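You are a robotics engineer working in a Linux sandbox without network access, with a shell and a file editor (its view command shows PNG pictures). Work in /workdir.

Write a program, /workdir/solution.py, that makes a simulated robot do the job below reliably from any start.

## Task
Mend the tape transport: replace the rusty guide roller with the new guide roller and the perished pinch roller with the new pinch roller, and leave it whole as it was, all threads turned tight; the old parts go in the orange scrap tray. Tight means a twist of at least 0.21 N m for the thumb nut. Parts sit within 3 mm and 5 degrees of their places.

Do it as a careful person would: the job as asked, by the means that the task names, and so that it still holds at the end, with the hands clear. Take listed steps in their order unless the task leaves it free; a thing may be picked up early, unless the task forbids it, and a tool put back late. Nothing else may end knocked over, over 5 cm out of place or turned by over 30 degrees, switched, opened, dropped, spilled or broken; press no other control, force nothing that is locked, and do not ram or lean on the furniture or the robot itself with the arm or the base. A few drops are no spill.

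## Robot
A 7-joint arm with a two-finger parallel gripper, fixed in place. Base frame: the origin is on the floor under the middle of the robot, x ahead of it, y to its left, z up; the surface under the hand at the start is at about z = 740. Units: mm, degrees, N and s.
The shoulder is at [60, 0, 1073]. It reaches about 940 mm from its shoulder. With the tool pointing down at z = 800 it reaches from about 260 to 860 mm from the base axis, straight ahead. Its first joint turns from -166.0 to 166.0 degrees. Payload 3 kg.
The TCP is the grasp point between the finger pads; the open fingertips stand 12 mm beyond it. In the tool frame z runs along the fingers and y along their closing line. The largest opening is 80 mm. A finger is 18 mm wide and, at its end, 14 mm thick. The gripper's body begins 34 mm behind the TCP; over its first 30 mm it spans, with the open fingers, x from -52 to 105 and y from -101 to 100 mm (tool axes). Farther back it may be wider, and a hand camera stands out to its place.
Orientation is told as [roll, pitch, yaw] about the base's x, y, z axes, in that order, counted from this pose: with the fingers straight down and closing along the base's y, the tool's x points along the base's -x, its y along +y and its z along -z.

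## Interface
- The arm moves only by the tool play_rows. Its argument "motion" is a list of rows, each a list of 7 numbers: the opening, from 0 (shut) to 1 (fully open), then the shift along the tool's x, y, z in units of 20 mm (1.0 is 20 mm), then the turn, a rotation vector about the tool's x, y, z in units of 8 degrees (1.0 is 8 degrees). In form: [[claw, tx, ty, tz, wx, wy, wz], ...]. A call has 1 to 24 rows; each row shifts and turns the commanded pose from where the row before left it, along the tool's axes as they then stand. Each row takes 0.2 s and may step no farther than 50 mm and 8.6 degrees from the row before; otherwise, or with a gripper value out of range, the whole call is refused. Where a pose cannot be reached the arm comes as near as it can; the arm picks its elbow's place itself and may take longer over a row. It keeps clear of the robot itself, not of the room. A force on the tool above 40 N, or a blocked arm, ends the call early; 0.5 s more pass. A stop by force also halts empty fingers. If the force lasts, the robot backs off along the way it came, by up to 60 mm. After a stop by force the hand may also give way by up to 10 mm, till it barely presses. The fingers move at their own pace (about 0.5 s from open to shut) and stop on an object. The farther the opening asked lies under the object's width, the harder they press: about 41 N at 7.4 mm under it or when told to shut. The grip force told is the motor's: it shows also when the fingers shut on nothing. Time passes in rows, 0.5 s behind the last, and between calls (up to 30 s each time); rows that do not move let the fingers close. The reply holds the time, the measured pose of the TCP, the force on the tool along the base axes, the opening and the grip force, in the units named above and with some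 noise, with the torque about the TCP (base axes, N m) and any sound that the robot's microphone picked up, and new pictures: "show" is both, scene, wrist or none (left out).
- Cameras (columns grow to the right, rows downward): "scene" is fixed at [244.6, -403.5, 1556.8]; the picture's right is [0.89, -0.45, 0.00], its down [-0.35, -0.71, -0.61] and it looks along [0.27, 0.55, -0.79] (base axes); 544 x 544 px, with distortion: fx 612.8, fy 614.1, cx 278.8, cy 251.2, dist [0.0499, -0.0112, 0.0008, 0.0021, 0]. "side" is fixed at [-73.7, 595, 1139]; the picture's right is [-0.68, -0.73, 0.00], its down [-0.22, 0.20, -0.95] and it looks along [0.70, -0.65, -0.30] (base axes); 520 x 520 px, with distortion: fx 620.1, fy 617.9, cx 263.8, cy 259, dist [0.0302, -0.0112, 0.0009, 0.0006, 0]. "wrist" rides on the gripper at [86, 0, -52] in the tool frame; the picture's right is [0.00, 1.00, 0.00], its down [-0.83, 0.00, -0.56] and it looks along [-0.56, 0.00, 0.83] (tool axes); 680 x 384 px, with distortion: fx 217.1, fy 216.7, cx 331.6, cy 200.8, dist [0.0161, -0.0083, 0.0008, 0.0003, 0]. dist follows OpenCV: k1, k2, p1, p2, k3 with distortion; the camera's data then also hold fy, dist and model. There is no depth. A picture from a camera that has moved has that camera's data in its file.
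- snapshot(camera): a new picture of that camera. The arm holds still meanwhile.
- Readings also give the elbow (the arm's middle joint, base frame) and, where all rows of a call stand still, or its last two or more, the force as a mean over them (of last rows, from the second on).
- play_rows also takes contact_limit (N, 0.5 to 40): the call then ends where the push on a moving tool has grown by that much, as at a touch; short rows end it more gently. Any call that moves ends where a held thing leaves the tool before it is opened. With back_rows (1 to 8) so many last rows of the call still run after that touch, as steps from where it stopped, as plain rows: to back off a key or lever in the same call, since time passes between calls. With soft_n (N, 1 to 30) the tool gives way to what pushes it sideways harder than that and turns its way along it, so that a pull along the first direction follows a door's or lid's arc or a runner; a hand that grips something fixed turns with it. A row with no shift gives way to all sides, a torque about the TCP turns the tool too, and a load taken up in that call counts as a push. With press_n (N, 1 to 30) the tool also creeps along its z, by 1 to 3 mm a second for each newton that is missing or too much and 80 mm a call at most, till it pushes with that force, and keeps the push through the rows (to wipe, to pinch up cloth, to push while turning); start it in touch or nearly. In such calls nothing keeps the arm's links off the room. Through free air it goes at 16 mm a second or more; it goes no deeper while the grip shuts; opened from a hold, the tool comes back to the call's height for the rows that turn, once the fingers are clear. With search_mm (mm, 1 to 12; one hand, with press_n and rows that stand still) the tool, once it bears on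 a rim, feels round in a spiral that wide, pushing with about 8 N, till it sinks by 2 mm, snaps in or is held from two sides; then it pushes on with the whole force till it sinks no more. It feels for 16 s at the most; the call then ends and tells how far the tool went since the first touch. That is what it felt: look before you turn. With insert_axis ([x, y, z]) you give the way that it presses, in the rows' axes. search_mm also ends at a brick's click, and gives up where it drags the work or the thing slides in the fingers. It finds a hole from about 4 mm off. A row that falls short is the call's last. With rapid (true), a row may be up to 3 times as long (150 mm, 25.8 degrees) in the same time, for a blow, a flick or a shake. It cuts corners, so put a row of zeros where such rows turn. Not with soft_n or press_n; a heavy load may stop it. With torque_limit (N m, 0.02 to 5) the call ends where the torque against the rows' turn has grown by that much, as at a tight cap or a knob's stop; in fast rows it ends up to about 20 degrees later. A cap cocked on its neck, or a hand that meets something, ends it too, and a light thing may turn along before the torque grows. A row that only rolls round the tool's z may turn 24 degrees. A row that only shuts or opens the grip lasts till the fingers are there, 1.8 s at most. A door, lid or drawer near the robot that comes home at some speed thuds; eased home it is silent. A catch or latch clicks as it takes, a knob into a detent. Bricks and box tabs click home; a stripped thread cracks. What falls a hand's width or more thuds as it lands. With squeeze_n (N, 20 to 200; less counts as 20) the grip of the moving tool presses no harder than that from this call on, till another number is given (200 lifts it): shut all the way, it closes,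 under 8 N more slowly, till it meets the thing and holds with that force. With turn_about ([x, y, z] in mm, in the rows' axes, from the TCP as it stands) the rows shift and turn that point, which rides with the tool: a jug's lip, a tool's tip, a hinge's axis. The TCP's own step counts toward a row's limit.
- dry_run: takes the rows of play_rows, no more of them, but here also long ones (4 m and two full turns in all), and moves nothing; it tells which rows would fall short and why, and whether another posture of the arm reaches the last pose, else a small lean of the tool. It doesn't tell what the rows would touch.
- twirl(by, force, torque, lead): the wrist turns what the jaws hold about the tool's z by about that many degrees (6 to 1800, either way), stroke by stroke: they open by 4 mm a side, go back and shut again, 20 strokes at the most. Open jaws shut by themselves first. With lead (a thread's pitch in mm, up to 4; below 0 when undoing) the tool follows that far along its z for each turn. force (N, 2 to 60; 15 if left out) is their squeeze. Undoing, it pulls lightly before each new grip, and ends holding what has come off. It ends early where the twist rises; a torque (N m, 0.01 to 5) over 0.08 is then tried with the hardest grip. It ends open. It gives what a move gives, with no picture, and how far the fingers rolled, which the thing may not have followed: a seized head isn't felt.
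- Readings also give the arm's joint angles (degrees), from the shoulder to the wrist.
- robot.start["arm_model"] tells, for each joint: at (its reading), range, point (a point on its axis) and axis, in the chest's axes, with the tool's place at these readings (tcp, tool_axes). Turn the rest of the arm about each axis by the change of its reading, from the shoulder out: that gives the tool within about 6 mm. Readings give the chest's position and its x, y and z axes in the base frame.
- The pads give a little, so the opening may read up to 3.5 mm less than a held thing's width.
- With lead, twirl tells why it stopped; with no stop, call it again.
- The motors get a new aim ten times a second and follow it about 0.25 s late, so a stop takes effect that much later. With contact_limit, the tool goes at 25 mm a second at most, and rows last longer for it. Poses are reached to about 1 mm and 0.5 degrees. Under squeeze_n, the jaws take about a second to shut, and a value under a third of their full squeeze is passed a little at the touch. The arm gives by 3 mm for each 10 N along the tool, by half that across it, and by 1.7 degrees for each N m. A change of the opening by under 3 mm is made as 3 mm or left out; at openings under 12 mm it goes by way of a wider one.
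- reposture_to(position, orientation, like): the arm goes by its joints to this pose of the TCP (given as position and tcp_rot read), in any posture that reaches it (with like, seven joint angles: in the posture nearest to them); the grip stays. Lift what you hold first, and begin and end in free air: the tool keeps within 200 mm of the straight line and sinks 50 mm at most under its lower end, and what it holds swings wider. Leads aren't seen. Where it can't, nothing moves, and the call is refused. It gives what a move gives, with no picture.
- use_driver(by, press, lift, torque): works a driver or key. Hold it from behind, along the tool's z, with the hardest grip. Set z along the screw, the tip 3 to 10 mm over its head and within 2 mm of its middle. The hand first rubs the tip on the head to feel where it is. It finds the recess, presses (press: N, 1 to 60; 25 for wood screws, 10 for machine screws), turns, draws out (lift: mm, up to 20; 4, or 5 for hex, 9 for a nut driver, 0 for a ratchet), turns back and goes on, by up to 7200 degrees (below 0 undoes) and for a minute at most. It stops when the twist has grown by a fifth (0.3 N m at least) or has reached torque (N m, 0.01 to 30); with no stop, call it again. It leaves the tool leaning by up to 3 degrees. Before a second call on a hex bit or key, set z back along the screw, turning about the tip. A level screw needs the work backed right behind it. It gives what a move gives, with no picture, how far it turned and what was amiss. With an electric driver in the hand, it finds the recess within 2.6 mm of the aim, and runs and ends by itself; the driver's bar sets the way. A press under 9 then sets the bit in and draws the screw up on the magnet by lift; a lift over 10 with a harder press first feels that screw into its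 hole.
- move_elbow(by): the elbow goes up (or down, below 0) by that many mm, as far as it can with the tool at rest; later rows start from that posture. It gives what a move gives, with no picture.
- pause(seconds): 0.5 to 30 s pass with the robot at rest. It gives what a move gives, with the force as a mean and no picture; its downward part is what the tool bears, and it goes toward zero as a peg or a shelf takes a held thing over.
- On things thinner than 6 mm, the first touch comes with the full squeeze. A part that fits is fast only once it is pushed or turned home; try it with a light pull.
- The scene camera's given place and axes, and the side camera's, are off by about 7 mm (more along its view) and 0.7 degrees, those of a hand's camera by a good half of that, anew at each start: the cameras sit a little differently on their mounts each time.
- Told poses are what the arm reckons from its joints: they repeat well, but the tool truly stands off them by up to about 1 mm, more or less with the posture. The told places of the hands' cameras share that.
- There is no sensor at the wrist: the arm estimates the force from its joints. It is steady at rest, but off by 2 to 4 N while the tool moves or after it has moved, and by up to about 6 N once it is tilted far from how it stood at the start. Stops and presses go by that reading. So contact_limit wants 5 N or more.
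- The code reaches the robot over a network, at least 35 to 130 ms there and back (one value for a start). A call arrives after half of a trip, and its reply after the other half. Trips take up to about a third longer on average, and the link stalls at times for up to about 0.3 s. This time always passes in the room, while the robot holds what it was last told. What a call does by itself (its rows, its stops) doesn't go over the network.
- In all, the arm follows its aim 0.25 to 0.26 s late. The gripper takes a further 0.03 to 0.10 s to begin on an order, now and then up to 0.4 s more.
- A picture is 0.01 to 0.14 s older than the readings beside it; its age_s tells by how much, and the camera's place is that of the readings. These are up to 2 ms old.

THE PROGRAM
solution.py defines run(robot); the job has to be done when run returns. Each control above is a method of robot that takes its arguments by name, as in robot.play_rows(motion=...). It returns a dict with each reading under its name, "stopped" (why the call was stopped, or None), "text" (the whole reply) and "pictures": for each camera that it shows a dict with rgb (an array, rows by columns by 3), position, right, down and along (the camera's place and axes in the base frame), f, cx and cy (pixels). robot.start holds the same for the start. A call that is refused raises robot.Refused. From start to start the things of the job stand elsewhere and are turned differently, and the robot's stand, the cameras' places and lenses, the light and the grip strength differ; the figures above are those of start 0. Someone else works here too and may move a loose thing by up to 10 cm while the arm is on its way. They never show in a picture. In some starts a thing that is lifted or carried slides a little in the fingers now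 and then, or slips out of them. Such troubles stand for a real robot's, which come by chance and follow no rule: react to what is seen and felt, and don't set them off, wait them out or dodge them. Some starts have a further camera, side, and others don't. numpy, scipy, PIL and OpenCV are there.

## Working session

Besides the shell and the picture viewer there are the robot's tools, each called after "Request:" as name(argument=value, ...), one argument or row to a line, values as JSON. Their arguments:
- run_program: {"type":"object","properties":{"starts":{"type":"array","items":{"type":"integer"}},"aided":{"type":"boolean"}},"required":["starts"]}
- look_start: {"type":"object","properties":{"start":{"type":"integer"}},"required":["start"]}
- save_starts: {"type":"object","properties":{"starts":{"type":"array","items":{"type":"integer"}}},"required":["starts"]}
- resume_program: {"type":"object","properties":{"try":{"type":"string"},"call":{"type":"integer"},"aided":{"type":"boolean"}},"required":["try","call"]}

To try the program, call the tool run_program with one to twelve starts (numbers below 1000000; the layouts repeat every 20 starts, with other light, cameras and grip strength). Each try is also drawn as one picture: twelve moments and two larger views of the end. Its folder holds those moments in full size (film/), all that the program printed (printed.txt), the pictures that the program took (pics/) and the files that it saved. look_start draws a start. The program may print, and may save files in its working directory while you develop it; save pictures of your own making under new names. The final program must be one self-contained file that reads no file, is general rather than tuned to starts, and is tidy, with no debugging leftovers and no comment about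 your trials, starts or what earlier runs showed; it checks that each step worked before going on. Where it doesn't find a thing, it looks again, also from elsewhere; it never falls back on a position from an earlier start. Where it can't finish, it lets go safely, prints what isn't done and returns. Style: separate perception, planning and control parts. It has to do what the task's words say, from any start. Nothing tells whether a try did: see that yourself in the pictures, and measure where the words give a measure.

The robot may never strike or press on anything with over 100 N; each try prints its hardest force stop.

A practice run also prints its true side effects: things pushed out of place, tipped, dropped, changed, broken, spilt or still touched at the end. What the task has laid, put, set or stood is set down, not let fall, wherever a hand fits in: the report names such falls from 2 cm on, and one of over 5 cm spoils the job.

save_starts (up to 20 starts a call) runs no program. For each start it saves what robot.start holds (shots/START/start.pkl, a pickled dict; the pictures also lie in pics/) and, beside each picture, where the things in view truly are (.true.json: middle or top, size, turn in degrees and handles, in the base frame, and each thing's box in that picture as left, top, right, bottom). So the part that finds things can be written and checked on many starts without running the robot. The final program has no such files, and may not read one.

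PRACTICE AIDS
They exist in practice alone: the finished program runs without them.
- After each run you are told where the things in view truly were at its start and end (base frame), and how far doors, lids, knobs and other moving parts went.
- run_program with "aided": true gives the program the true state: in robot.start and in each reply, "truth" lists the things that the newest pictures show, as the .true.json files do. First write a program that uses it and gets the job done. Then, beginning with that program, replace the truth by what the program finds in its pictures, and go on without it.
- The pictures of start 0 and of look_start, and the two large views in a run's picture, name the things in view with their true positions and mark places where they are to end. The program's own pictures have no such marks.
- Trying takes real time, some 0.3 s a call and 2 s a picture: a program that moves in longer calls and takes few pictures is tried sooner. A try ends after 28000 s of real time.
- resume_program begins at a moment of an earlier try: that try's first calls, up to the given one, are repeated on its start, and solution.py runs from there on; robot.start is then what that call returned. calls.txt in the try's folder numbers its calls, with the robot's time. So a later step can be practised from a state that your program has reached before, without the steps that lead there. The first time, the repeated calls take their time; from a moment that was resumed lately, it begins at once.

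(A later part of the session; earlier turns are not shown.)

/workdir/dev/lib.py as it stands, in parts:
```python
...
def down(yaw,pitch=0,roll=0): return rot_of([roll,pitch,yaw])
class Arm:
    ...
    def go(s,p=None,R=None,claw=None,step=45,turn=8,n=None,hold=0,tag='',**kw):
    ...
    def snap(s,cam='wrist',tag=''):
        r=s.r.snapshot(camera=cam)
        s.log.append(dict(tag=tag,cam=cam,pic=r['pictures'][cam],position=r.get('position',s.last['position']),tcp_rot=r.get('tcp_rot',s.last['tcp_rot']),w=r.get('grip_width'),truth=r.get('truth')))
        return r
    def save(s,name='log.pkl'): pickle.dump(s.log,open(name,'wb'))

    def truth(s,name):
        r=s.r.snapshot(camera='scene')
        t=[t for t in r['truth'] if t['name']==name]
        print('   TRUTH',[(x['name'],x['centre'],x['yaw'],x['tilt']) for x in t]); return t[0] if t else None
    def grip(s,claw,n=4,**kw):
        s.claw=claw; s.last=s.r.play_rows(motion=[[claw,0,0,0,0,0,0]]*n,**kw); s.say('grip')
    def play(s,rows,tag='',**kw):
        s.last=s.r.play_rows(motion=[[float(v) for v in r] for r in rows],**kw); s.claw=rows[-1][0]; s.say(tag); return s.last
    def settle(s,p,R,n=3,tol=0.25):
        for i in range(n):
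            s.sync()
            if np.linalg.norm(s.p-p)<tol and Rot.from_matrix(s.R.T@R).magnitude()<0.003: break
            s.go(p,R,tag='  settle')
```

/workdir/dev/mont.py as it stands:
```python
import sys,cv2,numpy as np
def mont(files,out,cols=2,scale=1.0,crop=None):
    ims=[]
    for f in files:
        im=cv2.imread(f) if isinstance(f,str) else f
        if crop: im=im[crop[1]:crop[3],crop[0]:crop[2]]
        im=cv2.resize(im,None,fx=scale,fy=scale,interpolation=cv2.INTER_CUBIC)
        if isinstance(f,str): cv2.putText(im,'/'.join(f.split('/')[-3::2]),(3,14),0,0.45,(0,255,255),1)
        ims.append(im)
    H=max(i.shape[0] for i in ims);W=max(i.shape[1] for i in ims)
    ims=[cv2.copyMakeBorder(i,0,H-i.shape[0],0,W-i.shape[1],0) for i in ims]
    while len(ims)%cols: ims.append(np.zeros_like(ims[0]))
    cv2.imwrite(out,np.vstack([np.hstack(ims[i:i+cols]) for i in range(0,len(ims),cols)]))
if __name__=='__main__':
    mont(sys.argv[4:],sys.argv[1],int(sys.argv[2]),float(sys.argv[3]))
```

```bash
cd /workdir && cat dev/e2.py dev/g4.py dev/g5.py dev/e1.py; python -c "
import pickle
L=pickle.load(open('runs/006_start0/log.pkl','rb'))
print(L[0]['truth']); print({k:v for k,v in L[0]['pic'].items() if k!='rgb'})
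s=pickle.load(open('shots/0/start.pkl','rb')); print({k:(v if k not in('pictures','text') else '...') for k,v in s.items()})
"
```

```text
def run(robot):
    a=Arm(robot)
    T={t['name']:t for t in robot.start['truth']}
    nut=np.array(T['thumb nut']['centre']); f=T['thumb nut']['yaw']+90
    u=np.array([np.cos(np.radians(f)),np.sin(np.radians(f)),0]); v=np.array([-u[1],u[0],0])
    a.go([nut[0],nut[1],1000],down(f),tag='high')
    a.go(nut+34*u+[0,0,130],down(f)); r=a.snap(tag='survey'); T.update({t['name']:t for t in r['truth']})
    a.go(nut+15*u+[0,0,50],down(f-70)); a.snap(tag='cal')
    a.go(nut+15*u+[0,0,50],down(f+10)); a.snap(tag='cal')
    a.go(nut+[0,0,50],down(f+90)); a.snap(tag='cal')
    a.go(nut+[0,0,50],down(f+165)); a.snap(tag='cal')
    a.go(nut+[0,0,80],down(f+60)); 
    for n in ('pinch roller','guide roller'):
        c=np.array(T[n]['centre']); c[2]=760
        a.go(c+20*u+[0,0,100],down(f)); a.snap(tag=n)
        w=np.array([np.cos(np.radians(f+90)),np.sin(np.radians(f+90)),0])
        a.go(c+20*w+[0,0,100],down(f+90)); a.snap(tag=n)
    if abs(nut[0]-501)+abs(nut[1]-50)<1:
        a.go(nut+[0,0,40],down(f)); 
        for ax in (1,2):
          for d in (.1,.1,.1,.2,.2,-.1,-.1,-.1,-.2,-.2,.4,-.4,.8,-.8):
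            p0=np.array(a.last['position']); row=[1,0,0,0,0,0,0]; row[ax]=d/20
            a.last=robot.play_rows(motion=[row,[1,0,0,0,0,0,0]]); print('step',ax,d,np.round(np.array(a.last['position'])-p0,1),a.last['tcp_rot'])
        for st in (10,3,1):
            a.last=robot.play_rows(motion=[[1,0,0,-.5,0,0,0]]*2+[[1,0,0,.5,0,0,0]]); p0=np.array(a.last['position'])
            for k in range(3):
                n=max(1,6//st); a.last=robot.play_rows(motion=[[1,0,0,6/n/20,0,0,0]]*n); print('down',st,np.round(np.array(a.last['position'])-p0,1),a.last['tcp_rot'],a.last['ft_force'])
            a.last=robot.pause(seconds=2); print('pause',np.round(np.array(a.last['position'])-p0,1),a.last['tcp_rot'])
            a.last=robot.play_rows(motion=[[1,0,0,-.4,0,0,0]])
    a.save()
import sys; sys.path.insert(0,'dev')
from core import *
from mont import mont
import core
L=pickle.load(open('runs/005_start0/log.pkl','rb'))
for l in L[:16]:
    if l['cam']!='wrist': continue
    v=View(l['pic'])
    T=frame(l['position'],Rotation.from_euler('xyz',l['tcp_rot'],degrees=True).as_matrix()@TOOL_DOWN)
    print(np.round((inverse(T)@v.told)[:3,3],2),end=' ')
print()
Ms=[]
for s in range(20):
    d=pickle.load(open(f'shots/{s}/start.pkl','rb')); v=View(d['pictures']['wrist'])
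    T=frame(d['position'],Rotation.from_euler('xyz',d['tcp_rot'],degrees=True).as_matrix()@TOOL_DOWN)
    Ms.append(inverse(T)@v.told)
print(np.round(np.mean(Ms,0),4),np.round(np.std(Ms,0),4)); M=np.mean(Ms,0); M=frame(M[:3,3],Rotation.from_matrix(M[:3,:3]).as_matrix()); np.save('dev/mount.npy',M)
print([ (d['pictures']['wrist']['cx'],d['pictures']['wrist']['cy']) for d in (pickle.load(open(f'shots/{s}/start.pkl','rb')) for s in range(5))])
def along_fixed(a,b,spacing):
    a,b=np.asarray(a,float),np.asarray(b,float); count=10
    return a+np.outer((np.arange(count)+1)/(count+1),b-a)
core.along=along_fixed
_sp=core.spokes
core.spokes=lambda r,s=1.6:_sp(12,2)
C=frame([3.06,.19,6.57],turn([-.49,.25,.07]))
ids=[(25,80.1),(27,80.1),(28,80.1),(29,80.1),(11,51.6),(10,39.6),(18,59.7),(5,47.7),(17,47.7)]
V=[View(L[i]['pic']) for i,w in ids]
for v in V: v.told=M
D=dict(xn=9,xf=-9,yo=9.2,zt=-6.5,tip=8.6,dy=0,zt2=-6.5)
names=list(D)
X,Y,Z=np.eye(3)
def build(x):
    d=dict(zip(names,x)); it=[]
    for k,(i,w) in enumerate(ids):
        m=[]
        for s in (-1,1):
            yo=s*(w/2+d['yo'])+d['dy']; yi=s*(w/2+1)+d['dy']
            m+=[Mark(along_fixed([d['xn'],yo,-6],[d['xn'],yo,8],1),s*Y,X,DARKER),Mark(along_fixed([8,yo,d['zt']],[-8,yo,d['zt']],1),s*Y,-Z,DARKER),
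                Mark(along_fixed([d['xn'],yi,d['tip']],[d['xn'],yo,d['tip']],1),Z,X,DARKER),Mark(along_fixed([d['xf'],yi,d['zt']],[d['xf'],yo-s,d['zt']],1),-X,-Z,DARKER)]
        it.append((k,Shape('pads',[],m),np.eye(4)))
    return C,it
x=geofit(V,build,list(D.values()),(3,3,2,2,1.5,1.5),np.full(len(D),3.))
print({n:round(float(v),2) for n,v in zip(names,x)})
# held rollers
for i,kind in ((14,'g'),(16,'g'),(21,'p'),(23,'p'),(1,'n'),(3,'n')):
    v=View(L[i]['pic']); v.told=M
    w={'g':29.7,'p':39.3,'n':26.7}[kind]
    v.in_front=[(Shape('f',[Box([-9,w/2,-7],[9,w/2+14,9],'k'),Box([-9,-w/2-14,-7],[9,-w/2,9],'k')]),np.eye(4))]
    D=dict(x=0,y=0,z=8.5 if kind!='n' else 13,a=0,b=0,**{'g':dict(w=12,f=2.5,h=3.2,f2=2.5),'p':dict(e=10,bR=9,h=3.2,e2=10),'n':dict(nb=-3.5,h=3)}[kind]); names=list(D)
    def build(x):
        d=dict(zip(names,x)); P=frame(x[:3],turn([d['a'],d['b'],0])@TOOL_DOWN)
        if kind=='g': s=Shape('g',[Cylinder(15.5,12-d['f'],12,'r',cue=REDDER),Cylinder(15.5,-12,-12+d['f2'],'r',cue=REDDER),Cylinder(d['w'],-10,10,'r',cue=REDDER,rims=False)],[hole(d['h'],12*UP)])
        if kind=='p': s=Shape('p',[Cylinder(20,-d['e2'],d['e'],'r',cue=DARKER),Cylinder(d['bR'],-12,12,'r',cue=YELLOWER)],[hole(d['h'],12*UP)])
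        if kind=='n': s=Shape('n',[Cylinder(13.8,d['nb'],7.5,'r',cue=YELLOWER)],[hole(d['h'],7.5*UP)])
        return C,[(0,s,P)]
    x=geofit([v],build,list(D.values()),(5,4,3,3,2,2,1.5,1.5),np.full(len(D),3.),verbose=False)
    print(i,{n:round(float(v),2) for n,v in zip(names,x)})
    globals().setdefault('ims',[]).append(overlay(v,[build(x)[1][0][1:]],4,(260,225,385,350)))
mont(ims,'/tmp/a.png',3)
import sys; sys.path.insert(0,'dev')
from core import *
from mont import mont
import core
def along_fixed(a,b,spacing):
    a,b=np.asarray(a,float),np.asarray(b,float); L=np.linalg.norm(b-a)
    count=5 if L<13 else 12 if L<60 else 30
    return a+np.outer((np.arange(count)+1)/(count+1),b-a)
core.along=along_fixed
_sp=core.spokes
core.spokes=lambda r,s=1.6:_sp(12,2)
L=pickle.load(open('runs/002_start0/log.pkl','rb'));L3=pickle.load(open('runs/003_start0/log.pkl','rb'));L5=pickle.load(open('runs/005_start0/log.pkl','rb'))
LL=L[:6]+[L3[5]]+[L5[i] for i in (25,27,28,29)]
M=frame([86.3,0,-51.4],np.array([[0,-.8271,-.562],[1,0,0],[0,-.562,.8271]])); M[:3,:3]=Rotation.from_matrix(M[:3,:3]).as_matrix()
X,Y,Z=np.eye(3)
for mode in ('told','reading'):
    V=[View(l['pic']) for l in LL]; T=[]
    for v,l in zip(V,LL):
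        t=v.told@inverse(M)
        if mode=='reading':
            print(np.round(t[:3,3]-l['position'],2),end=' '); t[:3,3]=l['position']; v.told=t@M
        T.append(t)
    D=dict(cx=2.7,cy=.5,cz=6.4,rx=-.45,ry=.25,rz=.1,px=535.3,py=49.9,pyaw=-90,lz=.7,oz=0,W=239,H=149,hz=5.5,hy0=27.5,hy1=60.8,hx0=-75,hx1=35,xn=9.3,xf=-9.8,yo=9.3,zt=-5.6,tip=8.75,dy=0,ly=-66,lw=29.8,lh=8.9,ux=80,uy=44)
    names=list(D); x0=np.array(list(D.values()),float)
    def build(x):
        d=dict(zip(names,x))
        C=frame(x[:3],turn(x[3:6])); P=frame([d['px'],d['py'],762],about_z(d['pyaw']))
        marks=sum([rectangle(np.array(c),w,d['lh'],DARKER) for c,w in (([-46,d['ly'],d['lz']],d['lw']),([46,d['ly'],d['lz']],d['lw']),([d['ux'],d['uy'],d['lz']],d['lw']+10))],[])+rectangle(np.array([0,0,d['oz']]),d['W'],d['H'],ANY,corner=8)
        blk=Box([d['hx0'],d['hy0'],0],[d['hx1'],d['hy1'],d['hz']],'black',DARKER)
        class Sil:
            def edges(s,eye):
                e=blk.edges(eye); return e._replace(facing=e.facing&(e.cue!=ANY))
        heads=[Box([c-12,32,0],[c+12,56,30],'steel') for c in (-56,-20,16)]
        b=np.array([0,-34.,0]); at=b[:2]
        sol=[Box(b+[-56,-9,37],b+[56,9,45],'red',REDDER),Cylinder(13.8,50,60,'brass',at,YELLOWER)]
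        rol=[Cylinder(15.5,12,36,'r',(-46,-34),REDDER),Cylinder(20,14,34,'r',(46,-34),DARKER)]
        pl=Shape('plate',[blk]+heads,marks,[Sil()])
        asm=Shape('asm',[blk]+heads+sol+rol,marks+[hole(3.5,b+[46,0,45]),hole(3.5,b+[-46,0,45]),hole(3,b+[0,0,60])],[Sil()]+sol)
        m=[];w=80.1
        for s in (-1,1):
            yo=s*(w/2+d['yo'])+d['dy']; yi=s*(w/2+1)+d['dy']
            m+=[Mark(along_fixed([d['xn'],yo,-6],[d['xn'],yo,8],1),s*Y,X,DARKER),Mark(along_fixed([8,yo,d['zt']],[-8,yo,d['zt']],1),s*Y,-Z,DARKER),
                Mark(along_fixed([d['xn'],yi,d['tip']],[d['xn'],yo,d['tip']],1),Z,X,DARKER),Mark(along_fixed([d['xf'],yi,d['zt']],[d['xf'],yo-s,d['zt']],1),-X,-Z,DARKER)]
        pads=Shape('pads',[],m)
        return C,[(k,asm if k<7 else pl,P) for k in range(len(V))]+[(k,pads,T[k]) for k in range(len(V))]
    x=geofit(V,build,x0,(3,3,2,2,1.5,1.5),np.full(len(x0),3.),verbose=False); x=geofit(V,build,x,(1.5,),np.full(len(x0),3.))
    print(mode,{n:round(float(v),2) for n,v in zip(names,x)})
    # per-view plate position
    C,it=build(x); out=[]
    for k in range(len(V)):
        y=geofit([V[k]],lambda y:(C,[(0,it[k][1],shifted(it[k][2],y))]),np.zeros(3),(2,1.5,1.5),verbose=False); out.append(y)
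    print(np.round(np.array(out).T,2))
def run(robot):
    a=Arm(robot)
    c=np.array([501,50,814.])
    a.go(c+[0,0,60],down(-70),claw=0.55,tag='above')
    a.go(c+[0,0,7.5],down(-70),step=10,tag='at nut'); a.settle(c+[0,0,7.5],down(-70)); a.snap('side')
    for i in range(12):
        a.grip(0,1,squeeze_n=25)
        a.play([[0,0,0,-1/15/20,0,0,-3]]*10,'turn')
        T=a.truth('thumb nut'); a.truth('tape transport plate')
        if i>=8:
            a.play([[0,0,0,-1/20,0,0,0]]*2+[[0,0,0,0,0,0,0]]*2,'pull'); T2=a.truth('thumb nut'); a.truth('tape transport plate')
            a.play([[0,0,0,1/20,0,0,0]]*2,'back')
        if i==11: break
        a.grip(0.5,1)
        a.play([[0.5,0,0,0,0,0,3]]*10,'rewind')
    a.sync(); a.go(a.p+[0,0,15],step=3,tag='lift'); a.snap(); a.snap('side');a.truth('tape transport plate')
    a.go(R=down(90)); a.go(R=down(0))
    a.go([400,-60,845],down(0)); a.snap(); a.snap('side')
    a.go([400,-60,758],down(0),step=20); a.go([400,-60,750],down(0),contact_limit=5,step=0.5,tag='setdown')
    a.grip(0.6); a.go([400,-60,860]); a.snap(); a.truth('thumb nut')
    a.go(c+[0,0,60],down(90),claw=0.45); 
    a.go([501,50,810],down(90),step=10,tag='at bridge'); a.settle(np.array([501,50,810]),down(90)); a.snap()
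    a.grip(0,1,squeeze_n=40); a.snap()
    a.go([501,50,830],down(90),step=3,tag='lift'); a.snap();a.truth('roller bridge'); a.snap('side')
    a.go([400,50,830],down(90)); 
    a.go([400,50,757],down(90),step=20); a.go([400,50,749],down(90),contact_limit=5,step=0.5,tag='setdown')
    a.grip(0.5); a.go([400,50,860]); a.snap(); a.truth('roller bridge')
    for y,yaw,w,ty in ((96,90,0.65,-170),(4,135,0.75,-215)):
        p=np.array([501,y,795.])
        a.go([501,y,850],down(yaw),claw=w); a.snap()
        a.go(p,down(yaw),step=10,tag='at roller'); a.settle(p,down(yaw)); a.snap()
        a.grip(0,1,squeeze_n=40); a.snap()
        a.go(p+[0,0,45],down(yaw),step=3,tag='lift'); a.snap(); a.snap('side')
        a.go([528,ty,840],down(0)); a.snap()
        a.go([528,ty,770],down(0),step=20); a.go([528,ty,760],down(0),contact_limit=5,step=0.5,tag='setdown')
        a.grip(w-0.05); a.go([528,ty,860]); a.snap()
    a.go([501,50,850],down(0),claw=1); a.snap(); a.snap('side')
    a.go([540,50,850],down(0),claw=1); a.snap()
    a.go([501,50,830],down(90)); a.snap()
    a.go([501,50,830],down(170)); a.snap()
    a.go([501,50,850],down(90))
    a.go([501,50,850],down(0))
    a.go([470,50,800],down(0,-18)); a.snap()
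    a.go([470,50,900],down(0))
    a.save()
[{'name': 'guide roller', 'centre': [509.0, 327.0, 761.0], 'size': [31.0, 31.0, 24.0], 'yaw': 131.0, 'tilt': 0, 'foot_top_z': [749.0, 773.0]}, {'name': 'pinch roller', 'centre': [535.0, 250.0, 761.0], 'size': [40.0, 40.0, 24.0], 'yaw': -90.0, 'tilt': 0, 'foot_top_z': [749.0, 773.0]}, {'name': 'roller bridge', 'centre': [501.0, 50.0, 803.0], 'size': [112.0, 18.0, 8.0], 'yaw': -90.0, 'tilt': 0, 'foot_top_z': [799.0, 807.0]}, {'name': 'thumb nut', 'centre': [501.0, 50.0, 814.0], 'size': [28.0, 28.0, 15.0], 'yaw': -90.0, 'tilt': 0, 'foot_top_z': [807.0, 822.0]}, {'name': 'rusty guide roller', 'centre': [501.0, 96.0, 786.0], 'size': [31.0, 31.0, 24.0], 'yaw': -90.0, 'tilt': 0, 'foot_top_z': [774.0, 798.0]}, {'name': 'perished pinch roller', 'centre': [501.0, 4.0, 786.0], 'size': [40.0, 40.0, 24.0], 'yaw': -90.0, 'tilt': 0, 'foot_top_z': [774.0, 798.0]}, {'name': 'orange scrap tray', 'top': [528.0, -192.0, 744.0], 'size': [122.0, 102.0], 'yaw': -87.0}, {'name': 'tape transport plate', 'centre': [535.0, 50.0, 777.0], 'size': [240.0, 150.0, 75.0], 'yaw': -90.0, 'tilt': 0, 'foot_top_z': [740.0, 815.0]}, {'name': 'tape transport leaflet', 'centre': [815.0, 50.0, 873.0], 'size': [420.0, 193.0, 265.0], 'yaw': -90.0, 'tilt': 0, 'foot_top_z': [740.0, 1005.0]}, {'name': 'roller board', 'centre': [525.0, 280.0, 750.0], 'size': [130.0, 100.0, 21.0], 'yaw': -90.0, 'tilt': 0, 'foot_top_z': [740.0, 761.0]}, {'name': 'scrap tray', 'centre': [528.0, -192.0, 755.0], 'size': [130.0, 110.0, 30.0], 'yaw': -87.0, 'tilt': 0, 'foot_top_z': [740.0, 770.0]}]
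{'position': array([449.5,  50. , 995.8]), 'right': array([-1.0e-04,  1.0e+00, -2.8e-03]), 'down': array([0.8264, 0.0017, 0.563 ]), 'along': array([ 0.5631, -0.0023, -0.8264]), 'f': 217.1, 'cx': 331.6, 'cy': 200.8, 'fy': 216.7, 'dist': array([ 0.0161, -0.0083,  0.0008,  0.0003,  0.    ]), 'model': 'radial', 'age_s': 0.038}
{'stopped': None, 'text': '...', 'time_s': 0.0, 'position': [437.0, 321.0, 1041.7], 'tcp_rot': [0.1, 0.0, -0.1], 'ft_force': [0.0, 0.0, 0.0], 'torque': [0.0, 0.0, 0.0], 'grip_width': 80.1, 'grip_force': 0.1, 'joint angles': [40.4, -7.0, 0.0, 131.3, 0.1, 55.7, 40.4], 'elbow': [92.9, 28.0, 1396.9], 'chest position': [-0.0, -0.1, 1073.0], 'chest axes': [[1.0, -0.0002, 0.0], [0.0002, 1.0, 0.0], [0.0, 0.0, 1.0]], 'pictures': '...', 'arm_model': {'at': [40.41, -7.0, -0.01, 131.27, 0.07, 55.71, 40.44], 'range': [[-164.0, 164.0], [-99.0, 99.0], [-164.0, 164.0], [6.0, 174.0], [-164.0, 164.0], [-33.0, 179.0], [-209.0, 119.0]], 'point': [[60.0, 0.0, 0.0], [60.0, 0.0, 0.0], [30.7, -25.0, 313.6], [93.0, 28.1, 323.7], [370.1, 263.9, 175.7], [370.1, 263.9, 175.7], [437.1, 321.0, 68.7]], 'axis': [[0.0, 0.0, 1.0], [-0.6483, 0.7614, 0.0], [-0.0928, -0.079, 0.9925], [-0.6481, 0.7616, 0.0], [0.6294, 0.5356, -0.5631], [-0.6476, 0.762, 0.001], [-0.0004, 0.001, -1.0]], 'slides': [False, False, False, False, False, False, False], 'tcp': [437.1, 321.1, -31.3], 'tool_axes': [[-1.0, 0.0015, 0.0004], [0.0015, 1.0, 0.001], [-0.0004, 0.001, -1.0]]}}
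```

```bash
cd /workdir && python - <<'E'
import pickle,sys,numpy as np,cv2
sys.path.insert(0,'dev')
from mont import mont
ims=[]
for s in (0,1,2,3,4,5,7,9,10,12,16,18):
    L=pickle.load(open(f'runs/006_start{s}/log.pkl','rb'))
    ims.append(np.asarray(L[0]['pic']['rgb'])[:,:,::-1].copy())
mont(ims,'pics/m.png',3,0.9)
E
```

```text
(no output)
```

View /workdir/pics/m.png

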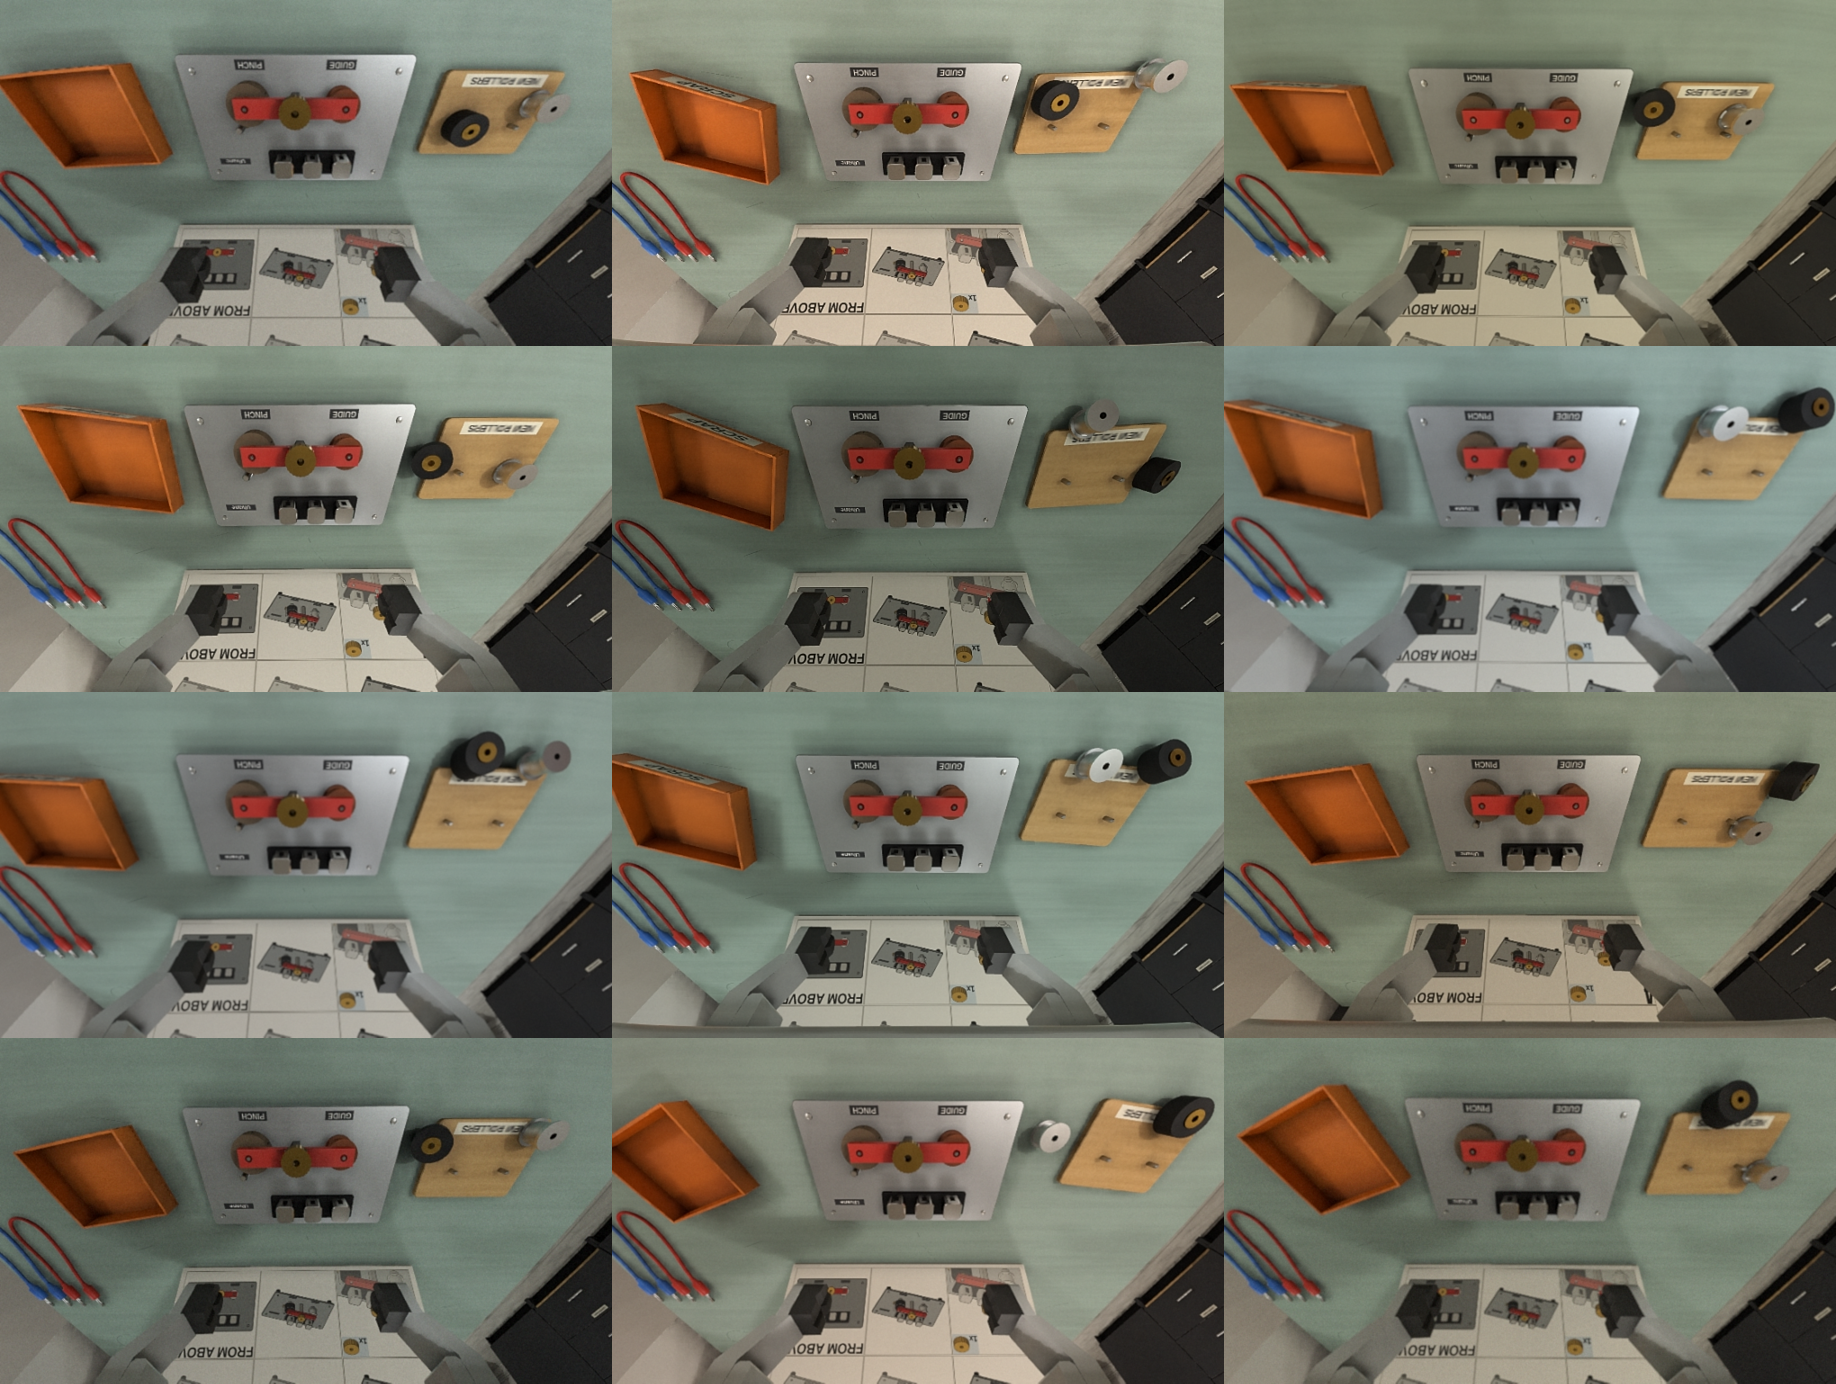

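```bash
cd /workdir && tail -3 runs/005_start0/calls.txt | cut -c1-200; tail -5 runs/005_start0/printed.txt | cut -c1-300
cat > dev/e3.py <<'E'
import builtins
_f=open('log.txt','w')
def print(*a,**k): builtins.print(*a,file=_f,flush=True)
def run(robot):
    a=Arm(robot)
    def drop_on(p,R,z0,z1,tag,step=1.0,n=3):
        # stepwise descent with force log
        z=z0
        a.go([p[0],p[1],z],R,tag=tag+' over'); a.settle(np.array([p[0],p[1],z]),R,n=1)
        while z>z1:
            z-=step*n
            a.play([[0,0,0,step/20,0,0,0]]*n+[[0]*7]*2,tag,contact_limit=8)
            if a.last['stopped']: break
    a.go([509,327,860],down(0),claw=0.7); a.snap()
    a.go([509,327,769],down(0),step=20); a.settle(np.array([509,327,769.]),down(0),n=1); a.grip(0,1,squeeze_n=40); a.snap()
    a.go([509,327,850],down(0),step=10); a.truth('guide roller')
    a.go([501,96,850],down(90)); a.snap()
    for dx in (2.0,0):
        a.go([501+dx,96,835],down(90)); a.snap(tag='pre')
        drop_on([501+dx,96],down(90),832,812 if dx else 792,'guide%g'%dx)
        a.truth('guide roller'); a.truth('tape transport plate'); a.snap(tag='in'); a.snap('side')
    a.grip(0.6); a.truth('guide roller'); a.go([501,96,860],down(90)); a.snap()
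    a.go([535,250,860],down(0),claw=0.8); a.snap()
    a.go([535,250,769],down(0),step=20); a.settle(np.array([535,250,769.]),down(0),n=1); a.grip(0,1,squeeze_n=40); a.snap()
    a.go([535,250,850],down(0),step=10); a.truth('pinch roller')
    a.go([501,4,850],down(135)); a.snap()
    for dx in (1.0,0):
        a.go([501+dx,4,835],down(135)); a.snap(tag='pre')
        drop_on([501+dx,4],down(135),832,812 if dx else 792,'pinch%g'%dx)
        a.truth('pinch roller'); a.truth('tape transport plate'); a.snap(tag='in'); a.snap('side')
    a.grip(0.7); a.truth('pinch roller'); a.go([501,4,860],down(135)); a.snap()
    b=a.truth('roller bridge')['centre']
    a.go([b[0],b[1],860],down(90),claw=0.5); a.snap()
    a.go([b[0],b[1],765],down(90),step=20);a.go([b[0],b[1],754],down(90),step=3); a.grip(0,1,squeeze_n=40); a.snap()
    a.go([b[0],b[1],850],down(90),step=10); a.truth('roller bridge')
    a.go([501,50,835],down(90)); a.snap(tag='pre'); a.truth('roller bridge')
    drop_on([501,50],down(90),833,808,'bridge')
    a.truth('roller bridge'); a.truth('tape transport plate'); a.snap(tag='in'); a.snap('side')
    a.grip(0.5); a.truth('roller bridge'); a.go([501,50,860],down(90)); a.snap()
    b=a.truth('thumb nut')['centre']
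    a.go([b[0],b[1],860],down(0),claw=0.55); a.snap()
    a.go([b[0],b[1],765],down(0),step=20);a.go([b[0],b[1],755],down(0),step=3); a.grip(0,1,squeeze_n=25); a.snap()
    a.go([b[0],b[1],850],down(0),step=10); a.truth('thumb nut')
    a.go([501,50,840],down(90));a.go([501,50,840],down(170)); a.snap(tag='pre'); a.truth('thumb nut')
    drop_on([501,50],down(170),835,822,'nut',n=2)
    a.truth('thumb nut'); a.truth('tape transport plate'); a.snap(tag='in'); a.snap('side')
    a.save()
E
cat dev/lib.py > solution.py; echo >> solution.py; cat dev/e3.py >> solution.py
```

```text
176 199.4 s play_rows
177 199.4 s snapshot
178 200.6 s play_rows
 t 192.4 aim [501.  50. 830.] pos [500.4, 49.4, 829.5] [-0.1, -0.3, 170.1] F [-2.2, -0.3, -1.1] T [-0.04, -0.11, 0.07] w 80.1 0.0 stop None {}
 t 195.2 aim [501.  50. 850.] pos [501.5, 50.5, 850.4] [-0.1, 0.0, 89.5] F [-2.0, -2.3, 0.6] T [0.34, -0.16, 0.0] w 80.1 0.0 stop None {}
 t 198.2 aim [501.  50. 850.] pos [501.2, 49.4, 850.3] [-0.1, -0.2, -0.2] F [-0.8, -0.8, -0.5] T [0.03, -0.07, 0.08] w 80.1 0.1 stop None {}
 t 199.4 aim [470.  50. 800.] pos [469.1, 50.1, 800.1] [0.3, -17.7, 0.5] F [-2.9, -1.3, -0.2] T [0.21, -0.37, 0.08] w 80.1 0.1 stop None {}
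 t 200.6 aim [470.  50. 900.] pos [469.9, 49.8, 900.1] [-0.2, -0.3, -0.2] F [-3.3, -3.1, -2.8] T [0.14, -0.16, 0.05] w 80.1 0.1 stop None {}
```

Request:
resume_program(
  try="005_start0",
  call=178,
  aided=true,
)

```text
start 0: the program ran to its end; ended at 350 s after 150 calls; force stops 4, the hardest at 40 N; side effects: tt nut is still touched; picture: runs/007_start0/film.png
truly, at the start (base frame, mm): guide roller middle [509.0, 327.0, 761.0], turned 131.0 degrees; pinch roller middle [535.0, 250.0, 761.0], turned -90.0 degrees; roller bridge middle [501.0, 50.0, 803.0], turned -90.0 degrees; thumb nut middle [501.0, 50.0, 814.0], turned -90.0 degrees; rusty guide roller middle [501.0, 96.0, 786.0], turned -90.0 degrees; perished pinch roller middle [501.0, 4.0, 786.0], turned -90.0 degrees; orange scrap tray top [528.0, -192.0, 744.0], turned -87.0 degrees; roller board middle [525.0, 280.0, 750.0], turned -90.0 degrees; tape transport plate middle [535.0, 50.0, 777.0], turned -90.0 degrees
truly, at the end (base frame, mm): guide roller middle [502.0, 96.0, 786.0], turned -135.0 degrees; pinch roller middle [501.0, 4.0, 786.0], turned 40.0 degrees; roller bridge middle [400.0, 50.0, 744.0], turned -89.0 degrees; thumb nut middle [501.0, 50.0, 820.0], turned -85.0 degrees; rusty guide roller middle [531.0, -171.0, 756.0], turned 180.0 degrees; perished pinch roller middle [530.0, -218.0, 756.0], turned 135.0 degrees; orange scrap tray top [529.0, -197.0, 744.0], turned -87.0 degrees; tape transport plate middle [535.0, 50.0, 777.0], turned -90.0 degrees; roller board middle [525.0, 279.0, 750.0], turned -90.0 degrees; scrap tray middle [529.0, -197.0, 755.0], turned -87.0 degrees; tape transport leaflet middle [815.0, 50.0, 873.0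], turned -90.0 degrees
```

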